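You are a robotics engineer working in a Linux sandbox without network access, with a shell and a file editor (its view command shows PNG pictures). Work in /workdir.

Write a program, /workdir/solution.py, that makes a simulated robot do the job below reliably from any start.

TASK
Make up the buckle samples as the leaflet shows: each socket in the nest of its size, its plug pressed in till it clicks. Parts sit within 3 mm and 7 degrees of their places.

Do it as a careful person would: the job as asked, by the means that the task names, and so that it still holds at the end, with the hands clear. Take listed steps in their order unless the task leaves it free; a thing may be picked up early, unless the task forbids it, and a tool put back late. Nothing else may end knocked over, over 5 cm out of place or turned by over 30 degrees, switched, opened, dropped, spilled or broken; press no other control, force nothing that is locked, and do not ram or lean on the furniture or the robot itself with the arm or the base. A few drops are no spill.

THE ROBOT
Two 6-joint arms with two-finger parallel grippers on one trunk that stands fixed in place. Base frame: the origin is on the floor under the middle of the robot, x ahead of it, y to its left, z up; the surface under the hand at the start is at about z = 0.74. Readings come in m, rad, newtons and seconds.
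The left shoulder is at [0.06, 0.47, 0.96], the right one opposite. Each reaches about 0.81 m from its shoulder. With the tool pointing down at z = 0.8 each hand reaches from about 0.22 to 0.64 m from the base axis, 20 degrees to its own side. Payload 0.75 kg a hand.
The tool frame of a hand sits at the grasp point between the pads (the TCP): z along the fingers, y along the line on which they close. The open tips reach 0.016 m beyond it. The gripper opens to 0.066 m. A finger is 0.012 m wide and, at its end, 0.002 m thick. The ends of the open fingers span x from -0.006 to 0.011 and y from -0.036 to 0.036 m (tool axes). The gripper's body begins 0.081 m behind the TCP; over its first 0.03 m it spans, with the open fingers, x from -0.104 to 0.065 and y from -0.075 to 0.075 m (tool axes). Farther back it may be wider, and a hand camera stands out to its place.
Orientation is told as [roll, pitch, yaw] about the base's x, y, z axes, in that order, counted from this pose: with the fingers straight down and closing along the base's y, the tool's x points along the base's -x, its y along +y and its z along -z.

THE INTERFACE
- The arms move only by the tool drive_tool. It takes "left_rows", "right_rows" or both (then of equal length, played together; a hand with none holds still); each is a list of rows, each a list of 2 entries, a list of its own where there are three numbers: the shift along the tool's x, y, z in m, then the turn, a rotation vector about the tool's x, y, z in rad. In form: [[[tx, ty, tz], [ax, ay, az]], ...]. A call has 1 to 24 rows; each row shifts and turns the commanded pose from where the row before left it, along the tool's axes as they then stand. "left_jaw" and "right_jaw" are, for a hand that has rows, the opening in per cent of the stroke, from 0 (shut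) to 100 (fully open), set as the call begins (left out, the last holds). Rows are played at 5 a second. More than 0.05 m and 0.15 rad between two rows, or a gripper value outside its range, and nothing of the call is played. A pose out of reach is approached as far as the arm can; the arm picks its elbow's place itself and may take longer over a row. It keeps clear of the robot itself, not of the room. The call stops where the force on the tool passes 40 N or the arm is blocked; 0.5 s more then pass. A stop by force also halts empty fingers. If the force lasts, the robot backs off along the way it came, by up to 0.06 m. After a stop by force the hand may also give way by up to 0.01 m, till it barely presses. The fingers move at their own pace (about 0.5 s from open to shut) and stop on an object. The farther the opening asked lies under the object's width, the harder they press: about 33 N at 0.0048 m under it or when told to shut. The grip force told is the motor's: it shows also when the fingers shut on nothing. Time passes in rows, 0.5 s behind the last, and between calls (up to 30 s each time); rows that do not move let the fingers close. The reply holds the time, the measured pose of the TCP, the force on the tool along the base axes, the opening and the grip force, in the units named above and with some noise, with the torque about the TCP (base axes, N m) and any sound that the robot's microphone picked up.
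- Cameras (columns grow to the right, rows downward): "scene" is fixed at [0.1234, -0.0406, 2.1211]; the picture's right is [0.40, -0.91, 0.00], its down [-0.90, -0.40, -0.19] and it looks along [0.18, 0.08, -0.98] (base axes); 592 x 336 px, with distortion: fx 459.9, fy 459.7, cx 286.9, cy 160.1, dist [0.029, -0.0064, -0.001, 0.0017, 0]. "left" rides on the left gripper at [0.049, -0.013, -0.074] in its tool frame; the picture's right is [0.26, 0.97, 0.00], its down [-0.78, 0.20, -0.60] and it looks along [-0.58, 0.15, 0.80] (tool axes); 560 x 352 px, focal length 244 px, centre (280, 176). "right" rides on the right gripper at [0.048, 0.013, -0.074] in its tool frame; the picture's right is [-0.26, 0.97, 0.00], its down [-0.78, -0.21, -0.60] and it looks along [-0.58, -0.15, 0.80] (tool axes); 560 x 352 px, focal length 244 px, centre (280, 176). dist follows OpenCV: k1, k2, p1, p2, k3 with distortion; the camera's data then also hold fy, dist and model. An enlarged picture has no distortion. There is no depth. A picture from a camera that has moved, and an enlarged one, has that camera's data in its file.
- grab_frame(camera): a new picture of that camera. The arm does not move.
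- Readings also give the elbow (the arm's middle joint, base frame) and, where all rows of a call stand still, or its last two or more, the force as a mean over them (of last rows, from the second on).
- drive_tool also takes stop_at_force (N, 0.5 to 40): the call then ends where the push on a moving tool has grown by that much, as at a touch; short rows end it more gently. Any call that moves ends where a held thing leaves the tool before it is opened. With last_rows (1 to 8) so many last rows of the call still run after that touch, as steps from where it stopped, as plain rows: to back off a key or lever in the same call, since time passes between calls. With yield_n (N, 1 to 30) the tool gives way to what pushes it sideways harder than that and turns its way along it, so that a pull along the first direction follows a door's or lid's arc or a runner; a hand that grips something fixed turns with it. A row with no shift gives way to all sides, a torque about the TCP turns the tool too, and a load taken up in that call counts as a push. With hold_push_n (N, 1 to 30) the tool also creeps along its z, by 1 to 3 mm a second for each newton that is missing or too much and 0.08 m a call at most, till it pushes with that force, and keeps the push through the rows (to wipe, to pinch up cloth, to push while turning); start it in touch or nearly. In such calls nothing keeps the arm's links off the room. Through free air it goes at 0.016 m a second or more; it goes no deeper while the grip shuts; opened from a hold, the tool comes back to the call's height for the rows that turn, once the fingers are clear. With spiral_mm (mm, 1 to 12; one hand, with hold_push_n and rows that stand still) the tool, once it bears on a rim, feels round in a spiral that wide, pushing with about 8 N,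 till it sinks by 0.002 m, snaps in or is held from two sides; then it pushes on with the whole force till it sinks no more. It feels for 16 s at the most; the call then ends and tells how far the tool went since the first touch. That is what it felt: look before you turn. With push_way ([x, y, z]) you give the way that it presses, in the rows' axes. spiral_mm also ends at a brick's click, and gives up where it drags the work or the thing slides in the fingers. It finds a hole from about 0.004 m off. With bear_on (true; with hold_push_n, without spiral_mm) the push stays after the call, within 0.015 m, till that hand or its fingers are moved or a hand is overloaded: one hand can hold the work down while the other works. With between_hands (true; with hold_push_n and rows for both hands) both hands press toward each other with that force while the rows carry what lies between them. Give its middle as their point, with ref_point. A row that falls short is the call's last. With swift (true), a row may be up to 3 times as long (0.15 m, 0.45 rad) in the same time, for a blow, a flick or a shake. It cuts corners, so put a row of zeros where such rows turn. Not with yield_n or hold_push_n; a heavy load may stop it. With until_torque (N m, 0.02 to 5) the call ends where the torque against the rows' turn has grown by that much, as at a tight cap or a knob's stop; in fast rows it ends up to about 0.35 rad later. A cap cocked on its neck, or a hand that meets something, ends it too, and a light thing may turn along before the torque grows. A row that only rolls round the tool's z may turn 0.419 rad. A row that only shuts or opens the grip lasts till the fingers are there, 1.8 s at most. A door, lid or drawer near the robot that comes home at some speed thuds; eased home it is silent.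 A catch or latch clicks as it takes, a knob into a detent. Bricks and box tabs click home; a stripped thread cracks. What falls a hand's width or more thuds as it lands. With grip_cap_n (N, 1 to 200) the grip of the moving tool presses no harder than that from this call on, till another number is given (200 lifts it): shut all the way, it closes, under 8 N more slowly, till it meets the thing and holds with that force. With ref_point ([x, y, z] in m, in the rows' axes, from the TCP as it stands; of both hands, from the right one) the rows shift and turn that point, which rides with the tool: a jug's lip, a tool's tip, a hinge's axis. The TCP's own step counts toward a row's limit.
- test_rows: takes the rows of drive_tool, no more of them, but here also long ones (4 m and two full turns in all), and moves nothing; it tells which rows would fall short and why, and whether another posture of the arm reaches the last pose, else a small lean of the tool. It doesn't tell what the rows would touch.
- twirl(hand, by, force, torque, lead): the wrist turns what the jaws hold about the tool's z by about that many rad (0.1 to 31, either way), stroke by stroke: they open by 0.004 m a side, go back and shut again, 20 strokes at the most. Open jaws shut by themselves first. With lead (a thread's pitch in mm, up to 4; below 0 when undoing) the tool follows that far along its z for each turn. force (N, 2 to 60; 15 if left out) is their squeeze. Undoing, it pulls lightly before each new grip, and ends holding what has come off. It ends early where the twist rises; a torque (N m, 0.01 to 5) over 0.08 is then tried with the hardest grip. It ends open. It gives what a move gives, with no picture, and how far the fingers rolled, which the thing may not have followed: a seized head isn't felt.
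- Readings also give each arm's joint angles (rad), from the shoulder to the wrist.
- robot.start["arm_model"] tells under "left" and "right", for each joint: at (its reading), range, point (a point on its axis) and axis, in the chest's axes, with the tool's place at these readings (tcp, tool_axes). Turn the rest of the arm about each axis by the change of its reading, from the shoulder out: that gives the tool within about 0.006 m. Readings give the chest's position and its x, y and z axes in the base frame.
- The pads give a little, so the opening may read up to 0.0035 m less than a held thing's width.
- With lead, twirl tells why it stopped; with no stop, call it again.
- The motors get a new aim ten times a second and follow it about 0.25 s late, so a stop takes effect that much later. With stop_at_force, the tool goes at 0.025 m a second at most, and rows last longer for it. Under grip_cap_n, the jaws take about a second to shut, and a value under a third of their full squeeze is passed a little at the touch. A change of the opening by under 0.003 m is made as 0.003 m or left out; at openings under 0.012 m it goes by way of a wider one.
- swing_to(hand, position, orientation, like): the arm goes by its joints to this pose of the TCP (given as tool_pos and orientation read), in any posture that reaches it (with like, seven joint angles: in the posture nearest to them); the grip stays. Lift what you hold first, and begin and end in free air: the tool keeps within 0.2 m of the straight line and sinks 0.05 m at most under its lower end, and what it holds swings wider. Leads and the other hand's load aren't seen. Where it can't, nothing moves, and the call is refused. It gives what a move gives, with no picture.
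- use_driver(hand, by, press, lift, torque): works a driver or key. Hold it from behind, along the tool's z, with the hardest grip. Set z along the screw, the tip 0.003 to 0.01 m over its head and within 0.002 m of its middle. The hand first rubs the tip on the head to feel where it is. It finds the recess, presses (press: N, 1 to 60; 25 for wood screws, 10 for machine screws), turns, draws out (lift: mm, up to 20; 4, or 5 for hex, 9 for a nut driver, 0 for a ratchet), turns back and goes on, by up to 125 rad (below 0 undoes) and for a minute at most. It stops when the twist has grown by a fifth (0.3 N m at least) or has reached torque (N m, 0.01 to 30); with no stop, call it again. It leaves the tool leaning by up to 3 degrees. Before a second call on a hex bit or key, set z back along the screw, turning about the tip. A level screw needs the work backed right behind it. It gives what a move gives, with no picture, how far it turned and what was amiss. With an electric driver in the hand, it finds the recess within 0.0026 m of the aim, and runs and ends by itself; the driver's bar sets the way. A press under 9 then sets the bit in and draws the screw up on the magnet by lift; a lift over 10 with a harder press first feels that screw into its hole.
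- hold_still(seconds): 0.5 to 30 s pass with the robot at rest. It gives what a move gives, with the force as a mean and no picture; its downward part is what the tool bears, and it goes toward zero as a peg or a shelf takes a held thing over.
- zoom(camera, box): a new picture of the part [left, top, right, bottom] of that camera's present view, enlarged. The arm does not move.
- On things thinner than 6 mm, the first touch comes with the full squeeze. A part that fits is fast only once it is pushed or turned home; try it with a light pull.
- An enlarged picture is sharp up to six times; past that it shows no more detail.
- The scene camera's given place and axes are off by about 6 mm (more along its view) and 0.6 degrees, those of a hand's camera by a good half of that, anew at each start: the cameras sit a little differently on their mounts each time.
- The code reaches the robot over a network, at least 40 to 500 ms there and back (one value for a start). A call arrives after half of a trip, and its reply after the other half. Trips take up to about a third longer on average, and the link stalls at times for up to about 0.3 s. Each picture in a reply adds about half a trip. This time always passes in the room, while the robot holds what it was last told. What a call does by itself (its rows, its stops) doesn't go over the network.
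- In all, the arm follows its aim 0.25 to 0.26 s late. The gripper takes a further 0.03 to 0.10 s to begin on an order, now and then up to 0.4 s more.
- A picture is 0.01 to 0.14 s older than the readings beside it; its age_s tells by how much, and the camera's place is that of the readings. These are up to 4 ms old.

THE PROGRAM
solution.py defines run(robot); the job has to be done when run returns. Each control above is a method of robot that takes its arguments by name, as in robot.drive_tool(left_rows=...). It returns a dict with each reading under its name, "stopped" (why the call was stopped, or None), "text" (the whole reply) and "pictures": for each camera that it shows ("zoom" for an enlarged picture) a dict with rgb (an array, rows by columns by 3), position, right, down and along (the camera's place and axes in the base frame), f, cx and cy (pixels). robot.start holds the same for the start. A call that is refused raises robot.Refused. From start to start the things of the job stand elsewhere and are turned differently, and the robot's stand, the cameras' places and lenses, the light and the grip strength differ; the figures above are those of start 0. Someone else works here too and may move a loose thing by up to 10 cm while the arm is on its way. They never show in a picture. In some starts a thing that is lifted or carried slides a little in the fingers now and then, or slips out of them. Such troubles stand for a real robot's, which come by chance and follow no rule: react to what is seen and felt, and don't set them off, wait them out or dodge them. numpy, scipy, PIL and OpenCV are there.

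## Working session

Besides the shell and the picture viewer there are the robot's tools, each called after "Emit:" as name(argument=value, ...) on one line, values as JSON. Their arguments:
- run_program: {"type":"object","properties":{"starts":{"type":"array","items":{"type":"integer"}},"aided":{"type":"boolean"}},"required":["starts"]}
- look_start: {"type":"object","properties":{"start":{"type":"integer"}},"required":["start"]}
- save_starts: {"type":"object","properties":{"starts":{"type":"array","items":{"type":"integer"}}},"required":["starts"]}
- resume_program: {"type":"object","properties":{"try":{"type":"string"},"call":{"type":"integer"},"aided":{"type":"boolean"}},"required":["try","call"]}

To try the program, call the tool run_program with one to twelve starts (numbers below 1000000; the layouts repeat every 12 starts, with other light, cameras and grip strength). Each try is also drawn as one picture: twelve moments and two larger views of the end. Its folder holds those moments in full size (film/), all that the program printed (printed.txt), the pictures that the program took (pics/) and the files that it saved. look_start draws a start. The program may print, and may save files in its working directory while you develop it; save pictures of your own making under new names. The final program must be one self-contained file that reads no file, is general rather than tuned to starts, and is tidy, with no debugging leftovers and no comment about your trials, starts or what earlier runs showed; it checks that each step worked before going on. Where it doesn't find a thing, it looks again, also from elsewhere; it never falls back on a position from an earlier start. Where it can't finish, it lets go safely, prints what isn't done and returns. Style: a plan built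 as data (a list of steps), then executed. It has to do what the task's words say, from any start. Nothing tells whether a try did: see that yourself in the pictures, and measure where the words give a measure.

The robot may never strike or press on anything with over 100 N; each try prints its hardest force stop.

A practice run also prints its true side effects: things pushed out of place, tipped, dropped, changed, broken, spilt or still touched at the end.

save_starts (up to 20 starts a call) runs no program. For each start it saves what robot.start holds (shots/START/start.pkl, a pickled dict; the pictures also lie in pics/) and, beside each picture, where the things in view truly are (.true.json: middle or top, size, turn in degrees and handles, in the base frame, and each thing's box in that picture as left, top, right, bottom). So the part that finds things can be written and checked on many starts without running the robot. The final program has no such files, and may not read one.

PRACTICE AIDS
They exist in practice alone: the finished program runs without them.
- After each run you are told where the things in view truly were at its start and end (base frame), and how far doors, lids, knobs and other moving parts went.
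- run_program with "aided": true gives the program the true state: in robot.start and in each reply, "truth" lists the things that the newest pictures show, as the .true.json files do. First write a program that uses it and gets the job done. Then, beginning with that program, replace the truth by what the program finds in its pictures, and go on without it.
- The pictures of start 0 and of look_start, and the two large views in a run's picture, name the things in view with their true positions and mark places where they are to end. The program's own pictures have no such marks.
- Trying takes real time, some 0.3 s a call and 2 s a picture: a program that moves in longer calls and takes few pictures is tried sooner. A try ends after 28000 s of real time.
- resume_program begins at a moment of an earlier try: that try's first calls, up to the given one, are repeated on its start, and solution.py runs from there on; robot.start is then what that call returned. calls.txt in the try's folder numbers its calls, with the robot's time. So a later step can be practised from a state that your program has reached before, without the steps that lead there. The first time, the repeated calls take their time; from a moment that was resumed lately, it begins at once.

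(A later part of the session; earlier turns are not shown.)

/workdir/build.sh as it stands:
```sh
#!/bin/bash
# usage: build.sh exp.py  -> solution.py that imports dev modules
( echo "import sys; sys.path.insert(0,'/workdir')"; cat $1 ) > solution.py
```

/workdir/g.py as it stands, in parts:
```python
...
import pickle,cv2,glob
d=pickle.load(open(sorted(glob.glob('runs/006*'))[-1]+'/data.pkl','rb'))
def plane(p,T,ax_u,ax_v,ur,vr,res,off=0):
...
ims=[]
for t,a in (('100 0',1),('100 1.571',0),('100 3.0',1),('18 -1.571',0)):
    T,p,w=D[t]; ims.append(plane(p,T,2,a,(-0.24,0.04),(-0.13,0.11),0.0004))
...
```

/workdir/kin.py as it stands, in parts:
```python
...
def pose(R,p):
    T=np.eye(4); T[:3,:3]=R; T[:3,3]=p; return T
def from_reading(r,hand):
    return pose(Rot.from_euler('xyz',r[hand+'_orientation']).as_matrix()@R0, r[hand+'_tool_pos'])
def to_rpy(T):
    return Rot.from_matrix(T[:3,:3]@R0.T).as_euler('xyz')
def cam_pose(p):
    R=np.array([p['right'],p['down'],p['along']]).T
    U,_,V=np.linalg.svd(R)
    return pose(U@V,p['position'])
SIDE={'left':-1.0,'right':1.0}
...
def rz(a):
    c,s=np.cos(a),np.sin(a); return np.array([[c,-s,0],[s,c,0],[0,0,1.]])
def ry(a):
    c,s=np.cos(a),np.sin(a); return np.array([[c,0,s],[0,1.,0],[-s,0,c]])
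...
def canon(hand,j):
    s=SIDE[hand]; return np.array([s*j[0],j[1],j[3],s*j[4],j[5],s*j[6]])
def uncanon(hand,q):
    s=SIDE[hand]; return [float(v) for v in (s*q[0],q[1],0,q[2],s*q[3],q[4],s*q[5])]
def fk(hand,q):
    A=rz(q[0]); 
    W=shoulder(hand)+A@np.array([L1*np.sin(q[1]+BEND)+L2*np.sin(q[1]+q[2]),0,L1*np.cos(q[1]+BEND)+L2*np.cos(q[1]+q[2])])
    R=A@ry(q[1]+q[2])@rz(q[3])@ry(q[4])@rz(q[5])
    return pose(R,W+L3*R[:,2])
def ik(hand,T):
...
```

View /workdir/my/a.png

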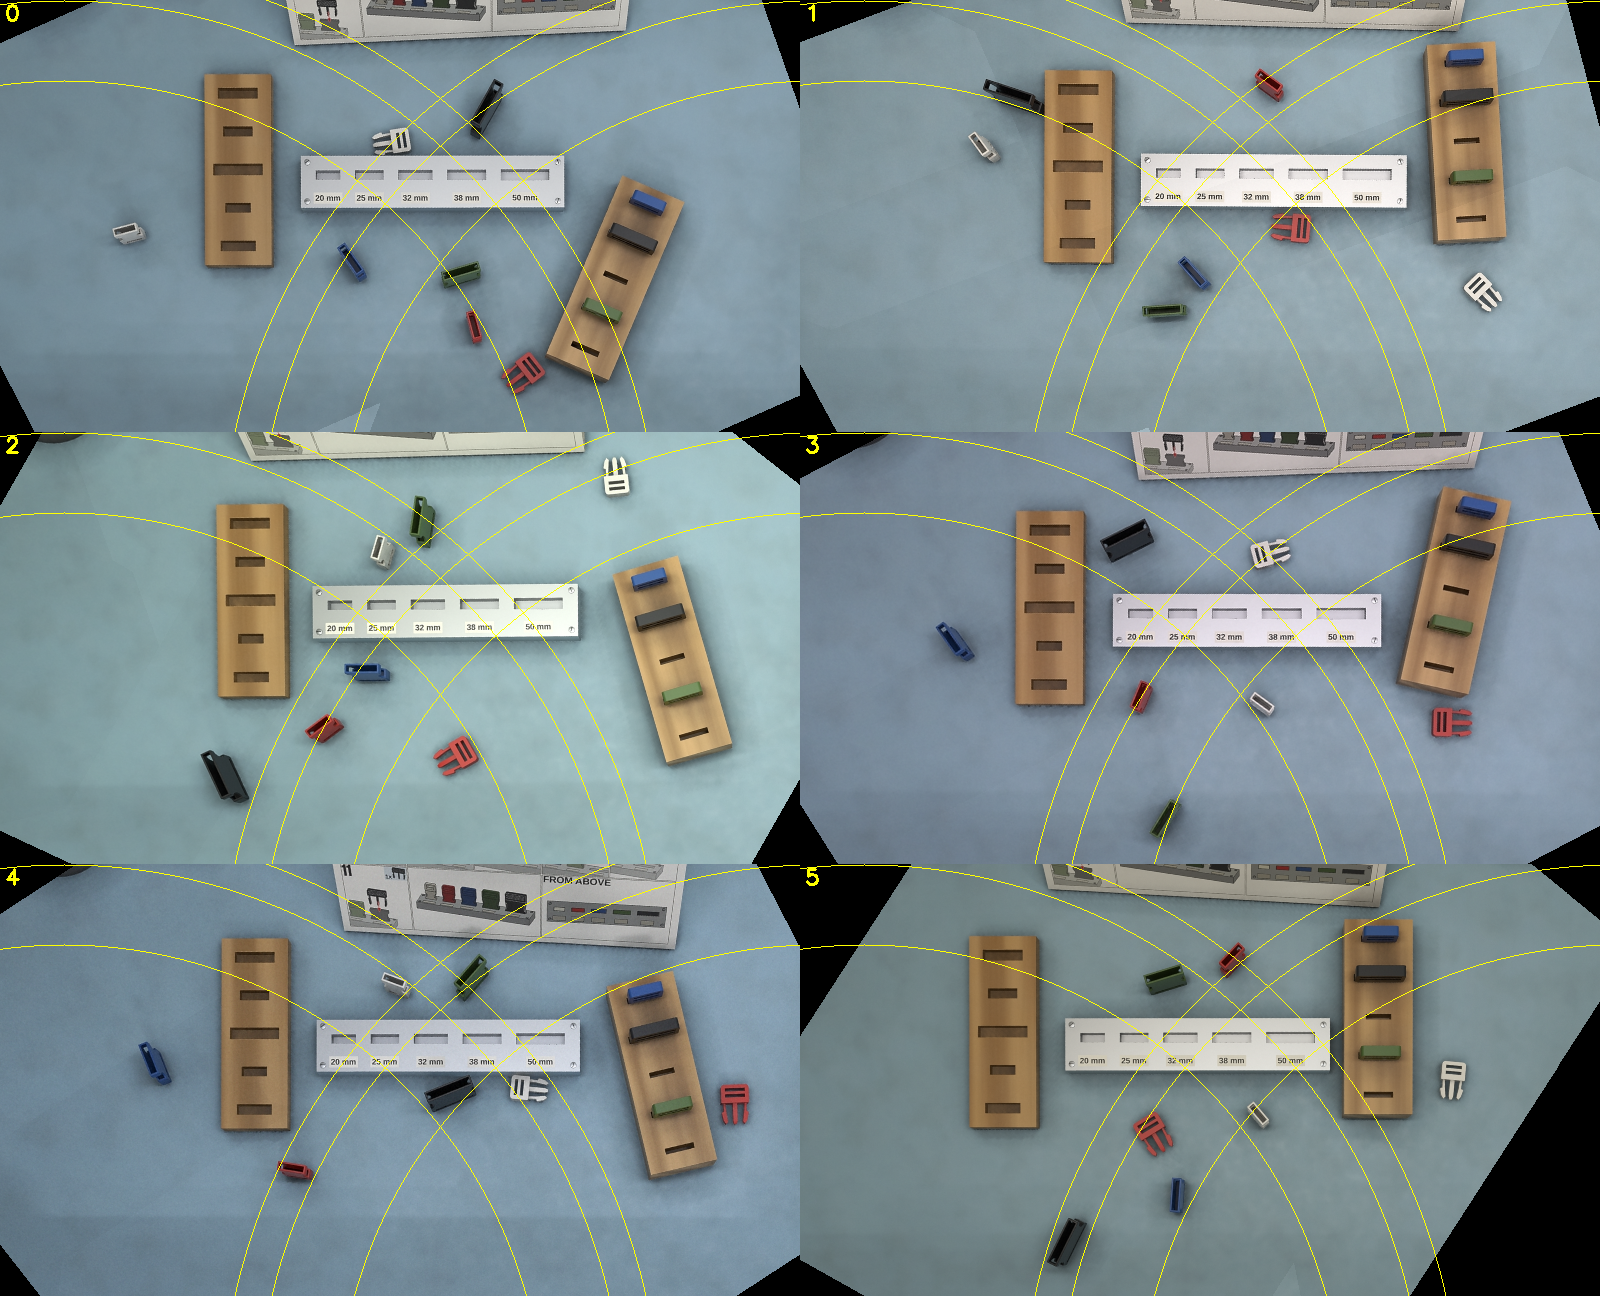

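```bash
cd /workdir; cat > e2.py <<'EOF'
from kin import *
import pickle, cv2
def run(robot):
    out=[]
    def go(h,T,q=None):
        q=ik(h,T) if q is None else q
        return robot.swing_to(hand=h,position=T[:3,3].tolist(),orientation=to_rpy(T).tolist(),like=uncanon(h,q))
    q=np.array([1.57,-0.5,2.0,0,1.64,0]); go('right',fk('right',q),q)
    p=robot.start['pictures']['scene']; C=np.linalg.inv(cam_pose(p))
    def px(X):
        Y=C[:3,:3]@X+C[:3,3]; return np.array([p['cx']+p['f']*Y[0]/Y[2],p['cy']+p['f']*Y[1]/Y[2]]),Y[2]
    def shot(r,tag,back=0.09,w=0.15):
        T=from_reading(r,'left'); c,d=px(T[:3,3]-back*T[:3,2]); s=p['f']*w/d
        z=robot.zoom(camera='scene',box=[int(v) for v in np.clip([c[0]-s,c[1]-s,c[0]+s,c[1]+s],0,[592,336,592,336])])['pictures']['zoom']
        out.append((tag,T,z,r['left_grip_width']))
    P=np.array([0.5,0.02,1.15]); v=p['position']-P; v/=np.linalg.norm(v)
    z=np.array([0.7,-0.7,0]); z-=v*(z@v); z/=np.linalg.norm(z); R=np.array([-v,np.cross(z,-v),z]).T
    for jaw in (100,18):
      for roll in (0,1.571,-1.571):
        T=pose(R@rz(roll),P+0.05*z)
        go('left',T); r=robot.drive_tool(left_rows=[[[0,0,0],[0,0,0]]]*2,left_jaw=jaw)
        shot(r,f'{jaw} {roll}'); shot(r,f'{jaw} {roll} tip',0.035,0.06)
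      out.append(('own%d'%jaw,T,robot.grab_frame(camera='left')['pictures']['left'],r['left_grip_width']))
    T=pose(R@ry(-np.pi/2),[0.42,0.15,1.35])
    go('left',T); r=robot.drive_tool(left_rows=[[[0,0,0],[0,0,0]]]*2,left_jaw=100); shot(r,'up',0.08,0.13)
    pickle.dump(out,open('data.pkl','wb'))
EOF
./build.sh e2.py; rm my/a.png
```

```text
(no output)
```

Emit:
run_program(starts=[0], aided=true)

```text
start 0: the program crashed; ended at 2 s after 2 calls; force stops 0; side effects: none; picture: runs/007_start0/film.png
truly, at the start (base frame, m): white buckle socket middle [0.469, 0.38, 0.76], turned -75.0 degrees; red buckle socket middle [0.351, -0.051, 0.761], turned 15.0 degrees; blue buckle socket middle [0.432, 0.101, 0.762], turned 35.0 degrees; green buckle socket middle [0.416, -0.035, 0.764], turned -74.0 degrees; black buckle socket middle [0.622, -0.068, 0.766], turned 150.0 degrees; white buckle plug middle [0.587, 0.053, 0.745], turned 9.0 degrees; red buckle plug middle [0.294, -0.113, 0.746], turned 38.0 degrees; blue buckle plug middle [0.498, -0.265, 0.778], turned -113.0 degrees; green buckle plug middle [0.366, -0.208, 0.777], turned -113.0 degrees; black buckle plug middle [0.454, -0.246, 0.774], turned -113.0 degrees; plug holder middle [0.41, -0.227, 0.758], turned -113.0 degrees; socket holder middle [0.551, 0.245, 0.748], turned -90.0 degrees
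truly, at the end (base frame, m): white buckle socket middle [0.469, 0.38, 0.76], turned -75.0 degrees; red buckle socket middle [0.351, -0.051, 0.761], turned 15.0 degrees; blue buckle socket middle [0.432, 0.101, 0.762], turned 35.0 degrees; green buckle socket middle [0.416, -0.035, 0.764], turned -74.0 degrees; black buckle socket middle [0.622, -0.068, 0.766], turned 150.0 degrees; white buckle plug middle [0.587, 0.053, 0.745], turned 9.0 degrees; red buckle plug middle [0.294, -0.113, 0.746], turned 38.0 degrees; blue buckle plug middle [0.498, -0.265, 0.778], turned -113.0 degrees; green buckle plug middle [0.366, -0.208, 0.777], turned -113.0 degrees; black buckle plug middle [0.454, -0.246, 0.774], turned -113.0 degrees; socket holder middle [0.551, 0.245, 0.748], turned -90.0 degrees
Traceback (most recent call last):
  File "solution.py", line 22, in run
    go('left',T); r=robot.drive_tool(left_rows=[[[0,0,0],[0,0,0]]]*2,left_jaw=jaw)
    ~~^^^^^^^^^^
  File "solution.py", line 8, in go
    return robot.swing_to(hand=h,position=T[:3,3].tolist(),orientation=to_rpy(T).tolist(),like=uncanon(h,q))
           ~~~~~~~~~~~~~~^^^^^^^^^^^^^^^^^^^^^^^^^^^^^^^^^^^^^^^^^^^^^^^^^^^^^^^^^^^^^^^^^^^^^^^^^^^^^^^^^^^
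Refused: it found no way there; nothing moved
```

```bash
cd /workdir; sed -i "s/runs\/006\*/runs\/007*/; s/('100 3.0',1)/('18 0',1)/" g.py; python3 g.py
```

```text
Traceback (most recent call last):
  File "/workdir/g.py", line 3, in <module>
    d=pickle.load(open(sorted(glob.glob('runs/007*'))[-1]+'/data.pkl','rb'))
                  ~~~~^^^^^^^^^^^^^^^^^^^^^^^^^^^^^^^^^^^^^^^^^^^^^^^^^^^^^
FileNotFoundError: [Errno 2] No such file or directory: 'runs/007_start0/data.pkl'
```

View /workdir/my/a.png

```text
The path /workdir/my/a.png does not exist. Please provide a valid path.
```

```bash
cd /workdir; python3 -c "
from kin import *
np.set_printoptions(precision=3,suppress=True)
for P in ([0.5,0.02,1.15],[0.42,0.05,1.1],[0.38,0.1,1.1]):
  P=np.array(P); v=np.array([0.1234,-0.0406,2.1211])-P; v/=np.linalg.norm(v)
  z=np.array([0.7,-0.7,0]); z-=v*(z@v); z/=np.linalg.norm(z); R=np.array([-v,np.cross(z,-v),z]).T
  print(ik('left',pose(R,P+0.05*z)), ik('left',pose(R@ry(-np.pi/2),[0.42,0.15,1.35])))
"
python3 - <<'EOF'
s=open('/workdir/e2.py').read()
s=s.replace("""        q=ik(h,T) if q is None else q
""","""        q=ik(h,T) if q is None else q
        if abs(q[3])>np.pi/2: q=q+np.array([0,0,0,-np.sign(q[3])*np.pi,-2*q[4],-np.sign(q[5])*np.pi])
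""")
open('/workdir/e2.py','w').write(s)
EOF
./build.sh e2.py
```

```text
[-0.78   0.488  1.344 -2.986  0.473 -2.98 ] [-0.62   0.66   0.9   -2.873  1.823  2.975]
[-0.877  0.297  1.795  3.05   0.655 -2.797] [-0.63   0.583  1.05  -2.9    1.807  3.005]
[-0.88   0.099  2.05   3.02   0.656 -2.77 ] [-0.623  0.536  1.134 -2.884  1.786  3.01 ]
```

```bash
cd /workdir; sed -i 's/\[0.42,0.15,1.35\]/[0.36,0.12,1.45]/' e2.py; ./build.sh e2.py
```

```text
(no output)
```

Emit:
run_program(starts=[0], aided=true)

```text
start 0: the program crashed; ended at 2 s after 2 calls; force stops 0; side effects: none; picture: runs/008_start0/film.png
truly, at the start (base frame, m): white buckle socket middle [0.469, 0.38, 0.76], turned -75.0 degrees; red buckle socket middle [0.351, -0.051, 0.761], turned 15.0 degrees; blue buckle socket middle [0.432, 0.101, 0.762], turned 35.0 degrees; green buckle socket middle [0.416, -0.035, 0.764], turned -74.0 degrees; black buckle socket middle [0.622, -0.068, 0.766], turned 150.0 degrees; white buckle plug middle [0.587, 0.053, 0.745], turned 9.0 degrees; red buckle plug middle [0.294, -0.113, 0.746], turned 38.0 degrees; blue buckle plug middle [0.498, -0.265, 0.778], turned -113.0 degrees; green buckle plug middle [0.366, -0.208, 0.777], turned -113.0 degrees; black buckle plug middle [0.454, -0.246, 0.774], turned -113.0 degrees; plug holder middle [0.41, -0.227, 0.758], turned -113.0 degrees; socket holder middle [0.551, 0.245, 0.748], turned -90.0 degrees
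truly, at the end (base frame, m): white buckle socket middle [0.469, 0.38, 0.76], turned -75.0 degrees; red buckle socket middle [0.351, -0.051, 0.761], turned 15.0 degrees; blue buckle socket middle [0.432, 0.101, 0.762], turned 35.0 degrees; green buckle socket middle [0.416, -0.035, 0.764], turned -74.0 degrees; black buckle socket middle [0.622, -0.068, 0.766], turned 150.0 degrees; white buckle plug middle [0.587, 0.053, 0.745], turned 9.0 degrees; red buckle plug middle [0.294, -0.113, 0.746], turned 38.0 degrees; blue buckle plug middle [0.498, -0.265, 0.778], turned -113.0 degrees; green buckle plug middle [0.366, -0.208, 0.777], turned -113.0 degrees; black buckle plug middle [0.454, -0.246, 0.774], turned -113.0 degrees; socket holder middle [0.551, 0.245, 0.748], turned -90.0 degrees
Traceback (most recent call last):
  File "solution.py", line 23, in run
    go('left',T); r=robot.drive_tool(left_rows=[[[0,0,0],[0,0,0]]]*2,left_jaw=jaw)
    ~~^^^^^^^^^^
  File "solution.py", line 9, in go
    return robot.swing_to(hand=h,position=T[:3,3].tolist(),orientation=to_rpy(T).tolist(),like=uncanon(h,q))
           ~~~~~~~~~~~~~~^^^^^^^^^^^^^^^^^^^^^^^^^^^^^^^^^^^^^^^^^^^^^^^^^^^^^^^^^^^^^^^^^^^^^^^^^^^^^^^^^^^
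Refused: it found no way there; nothing moved
```

```bash
cd /workdir; sed -i "s/runs\/007\*/runs\/008*/" g.py; python3 g.py
```

```text
Traceback (most recent call last):
  File "/workdir/g.py", line 3, in <module>
    d=pickle.load(open(sorted(glob.glob('runs/008*'))[-1]+'/data.pkl','rb'))
                  ~~~~^^^^^^^^^^^^^^^^^^^^^^^^^^^^^^^^^^^^^^^^^^^^^^^^^^^^^
FileNotFoundError: [Errno 2] No such file or directory: 'runs/008_start0/data.pkl'
```

View /workdir/my/a.png

```text
The path /workdir/my/a.png does not exist. Please provide a valid path.
```

```bash
cd /workdir; python3 - <<'EOF'
s=open('/workdir/e2.py').read()
s=s.replace("""        return robot.swing_to(hand=h,position=T[:3,3].tolist(),orientation=to_rpy(T).tolist(),like=uncanon(h,q))
""","""        try:
            return robot.swing_to(hand=h,position=T[:3,3].tolist(),orientation=to_rpy(T).tolist(),like=uncanon(h,q))
        except robot.Refused as e:
            r=robot.hold_still(seconds=0.5); q0=canon(h,r[h+'_joint angles'])
            Ts=[fk(h,q0+(q-q0)*k/24) for k in range(25)]
            D=[np.linalg.inv(a)@b for a,b in zip(Ts,Ts[1:])]
            rows=[[d[:3,3].tolist(),Rot.from_matrix(d[:3,:3]).as_rotvec().tolist()] for d in D]
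            print('refused',e,q.round(2),robot.test_rows(**{h+'_rows':rows})['text'])
            r=robot.drive_tool(**{h+'_rows':rows}); print(r['stopped'],canon(h,r[h+'_joint angles']))
            return r
""")
s=s.replace("P=np.array([0.5,0.02,1.15])","P=np.array([0.5,0.02,1.25])")
open('/workdir/e2.py','w').write(s)
EOF
./build.sh e2.py; sed -i "s/runs\/008\*/runs\/009*/" g.py
```

```text
(no output)
```

Emit:
run_program(starts=[0], aided=true)

```text
start 0: the program ran to its end; ended at 28 s after 30 calls; force stops 0; side effects: none; picture: runs/009_start0/film.png
truly, at the start (base frame, m): white buckle socket middle [0.469, 0.38, 0.76], turned -75.0 degrees; red buckle socket middle [0.351, -0.051, 0.761], turned 15.0 degrees; blue buckle socket middle [0.432, 0.101, 0.762], turned 35.0 degrees; green buckle socket middle [0.416, -0.035, 0.764], turned -74.0 degrees; black buckle socket middle [0.622, -0.068, 0.766], turned 150.0 degrees; white buckle plug middle [0.587, 0.053, 0.745], turned 9.0 degrees; red buckle plug middle [0.294, -0.113, 0.746], turned 38.0 degrees; blue buckle plug middle [0.498, -0.265, 0.778], turned -113.0 degrees; green buckle plug middle [0.366, -0.208, 0.777], turned -113.0 degrees; black buckle plug middle [0.454, -0.246, 0.774], turned -113.0 degrees; plug holder middle [0.41, -0.227, 0.758], turned -113.0 degrees; socket holder middle [0.551, 0.245, 0.748], turned -90.0 degrees
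truly, at the end (base frame, m): white buckle socket middle [0.469, 0.38, 0.76], turned -75.0 degrees; red buckle socket middle [0.351, -0.051, 0.761], turned 15.0 degrees; blue buckle socket middle [0.432, 0.101, 0.762], turned 35.0 degrees; green buckle socket middle [0.416, -0.035, 0.764], turned -74.0 degrees; black buckle socket middle [0.622, -0.068, 0.766], turned 150.0 degrees; white buckle plug middle [0.587, 0.053, 0.745], turned 9.0 degrees; red buckle plug middle [0.294, -0.113, 0.746], turned 38.0 degrees; blue buckle plug middle [0.498, -0.265, 0.778], turned -113.0 degrees; green buckle plug middle [0.366, -0.208, 0.777], turned -113.0 degrees; black buckle plug middle [0.454, -0.246, 0.774], turned -113.0 degrees
```

```bash
cd /workdir; python3 g.py
```

```text
[-0.96516423  0.00805012 -0.0845999 ]
[ 0.00904215  0.96378999 -0.07544503]
[-0.96490268  0.00968884 -0.0803467 ]
[-0.00414937 -0.96515168 -0.08105556]
```

View /workdir/my/a.png

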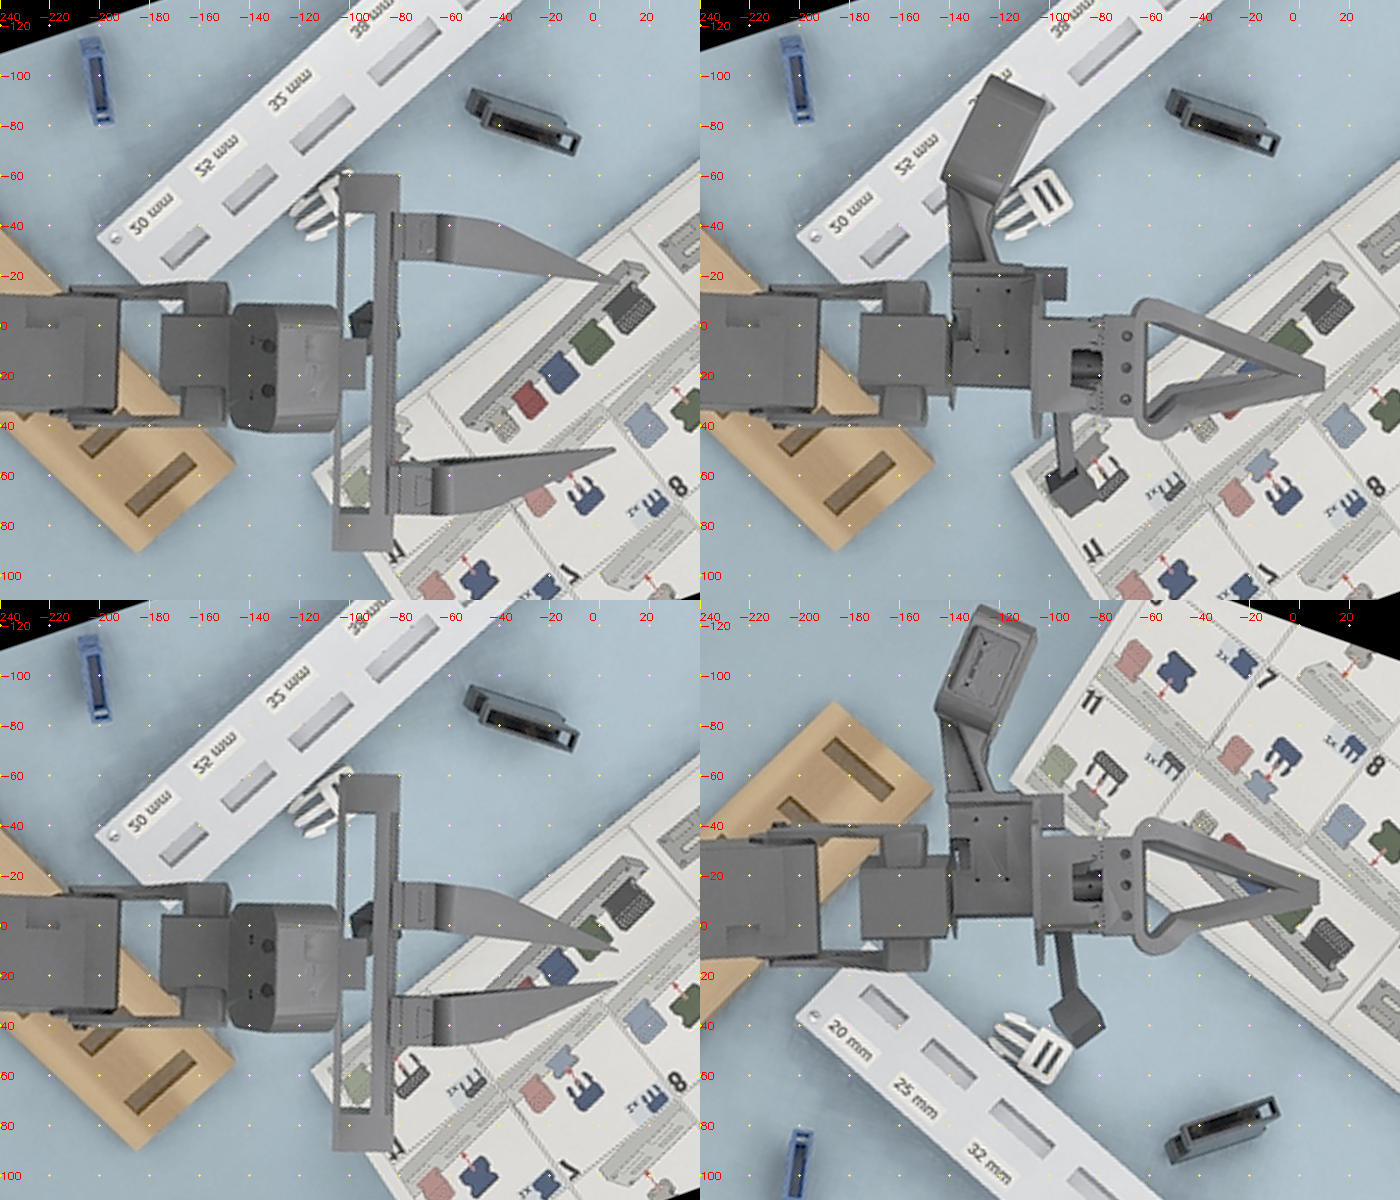

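```bash
cd /workdir
cat >> kin.py <<'EOF'
def lean(p,az,th,roll=0.0):
    """tool at p, fingers leaning by th toward azimuth az, camera on the low side when roll=0"""
    return pose(rz(az)@ry(np.pi-th)@rz(roll),p)
def project(p,X):
    C=np.linalg.inv(cam_pose(p)); Y=np.asarray(X)@C[:3,:3].T+C[:3,3]
    return np.stack([p['cx']+p['f']*Y[...,0]/Y[...,2],p['cy']+p.get('fy',p['f'])*Y[...,1]/Y[...,2]],-1),Y[...,2]
def go(robot,h,T,q=None):
    q=ik(h,T) if q is None else q
    return robot.swing_to(hand=h,position=T[:3,3].tolist(),orientation=to_rpy(T).tolist(),like=uncanon(h,q))
def park(robot,h):
    q=np.array([SIDE[h]*1.57,-0.5,2.0,0,1.64,0]); return go(robot,h,fk(h,q),q)
def zoom_at(robot,cam,X,size,p=None):
    p=p or robot.grab_frame(camera=cam)['pictures'][cam]
    c,d=project(p,X); H,W=p['rgb'].shape[:2]; s=min(p['f']*size/d/2,H/2-1); t=s*W/H
    c=np.clip(c,[t,s],[W-t,H-s])
    return robot.zoom(camera=cam,box=[int(c[0]-t),int(c[1]-s),int(c[0]+t),int(c[1]+s)])['pictures']['zoom']
EOF
cat > e3.py <<'EOF'
from kin import *
import pickle, cv2
def run(robot):
    out=[]
    tr={t['name'].replace('buckle ',''):t for t in robot.start['truth']}
    def view(h,name,X,az,th,d,size=0.09):
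        X=np.array(X); T=lean([0,0,0],np.radians(az),np.radians(th))
        T[:3,3]=X-d*T[:3,:3]@np.array([-0.4,0,0.9])
        q=ik(h,T)
        if q is None or q[1]>1.22: print('no ik',name); return
        try:
            U=T.copy(); U[2,3]+=0.08; go(robot,h,U); r=go(robot,h,T)
        except robot.Refused as e: print(name,e); return
        r=robot.hold_still(seconds=0.5)
        p=robot.grab_frame(camera=h)['pictures'][h]
        out.append((name,from_reading(r,h),p,zoom_at(robot,h,X,size,p)))
        go(robot,h,U)
    park(robot,'right')
    for n,az,th,d in (('white socket',15,40,0.06),('white socket',-75,30,0.06),('blue socket',-55,35,0.07)):
        view('left',n,tr[n]['centre'],az,th,d)
    view('left','fix',[0.54,0.10,0.76],-40,15,0.08,0.12)
    view('left','fix',[0.54,0.10,0.76],0,30,0.09,0.12)
    view('left','white plug',tr['white plug']['centre'],-45,25,0.07)
    park(robot,'left')
    for n,az,th,d in (('red plug',38,-30,0.05),('red plug',-20,10,0.06),('green socket',16,35,0.07),('red socket',105,35,0.07),('black socket',60,40,0.08),('green plug',-23,35,0.08),('blue plug',-23,20,0.07)):
        view('right',n,tr[n]['centre'],az,th,d)
    pickle.dump(out,open('data.pkl','wb'))
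EOF
./build.sh e3.py
```

```text
(no output)
```

Emit:
run_program(starts=[0], aided=true)

```text
start 0: the program ran to its end; ended at 76 s after 80 calls; force stops 0; side effects: none; picture: runs/010_start0/film.png
truly, at the start (base frame, m): white buckle socket middle [0.469, 0.38, 0.76], turned -75.0 degrees; red buckle socket middle [0.351, -0.051, 0.761], turned 15.0 degrees; blue buckle socket middle [0.432, 0.101, 0.762], turned 35.0 degrees; green buckle socket middle [0.416, -0.035, 0.764], turned -74.0 degrees; black buckle socket middle [0.622, -0.068, 0.766], turned 150.0 degrees; white buckle plug middle [0.587, 0.053, 0.745], turned 9.0 degrees; red buckle plug middle [0.294, -0.113, 0.746], turned 38.0 degrees; blue buckle plug middle [0.498, -0.265, 0.778], turned -113.0 degrees; green buckle plug middle [0.366, -0.208, 0.777], turned -113.0 degrees; black buckle plug middle [0.454, -0.246, 0.774], turned -113.0 degrees; plug holder middle [0.41, -0.227, 0.758], turned -113.0 degrees; socket holder middle [0.551, 0.245, 0.748], turned -90.0 degrees
truly, at the end (base frame, m): white buckle socket middle [0.469, 0.38, 0.76], turned -75.0 degrees; red buckle socket middle [0.351, -0.051, 0.761], turned 15.0 degrees; blue buckle socket middle [0.432, 0.101, 0.762], turned 35.0 degrees; green buckle socket middle [0.416, -0.035, 0.764], turned -74.0 degrees; black buckle socket middle [0.622, -0.068, 0.766], turned 150.0 degrees; white buckle plug middle [0.587, 0.053, 0.745], turned 9.0 degrees; red buckle plug middle [0.294, -0.113, 0.746], turned 38.0 degrees; blue buckle plug middle [0.498, -0.265, 0.778], turned -113.0 degrees; green buckle plug middle [0.366, -0.208, 0.777], turned -113.0 degrees; black buckle plug middle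 [0.454, -0.246, 0.774], turned -113.0 degrees; plug holder middle [0.41, -0.227, 0.758], turned -113.0 degrees; buckle leaflet middle [0.817, -0.031, 0.873], turned -88.0 degrees
```

```bash
cd /workdir; cat > sheet.py <<'EOF'
import cv2,numpy as np
def sheet(ims,path,cols=3,w=560,h=352,labels=None):
    out=[]
    for i,im in enumerate(ims):
        im=cv2.resize(np.ascontiguousarray(im[:,:,::-1]),(w,h),interpolation=cv2.INTER_AREA)
        if labels: cv2.putText(im,str(labels[i]),(4,14),0,0.45,(0,255,255),1)
        out.append(im)
    while len(out)%cols: out.append(np.zeros((h,w,3),'u1'))
    cv2.imwrite(path,np.vstack([np.hstack(out[i:i+cols]) for i in range(0,len(out),cols)]))
EOF
python3 -c "
from sheet import *; import pickle
d=pickle.load(open('runs/010_start0/data.pkl','rb'))
sheet([x[3]['rgb'] for x in d]+[d[0][2]['rgb'],d[3][2]['rgb']],'my/a.png',labels=[x[0] for x in d]+['','']) "
```

```text
(no output)
```

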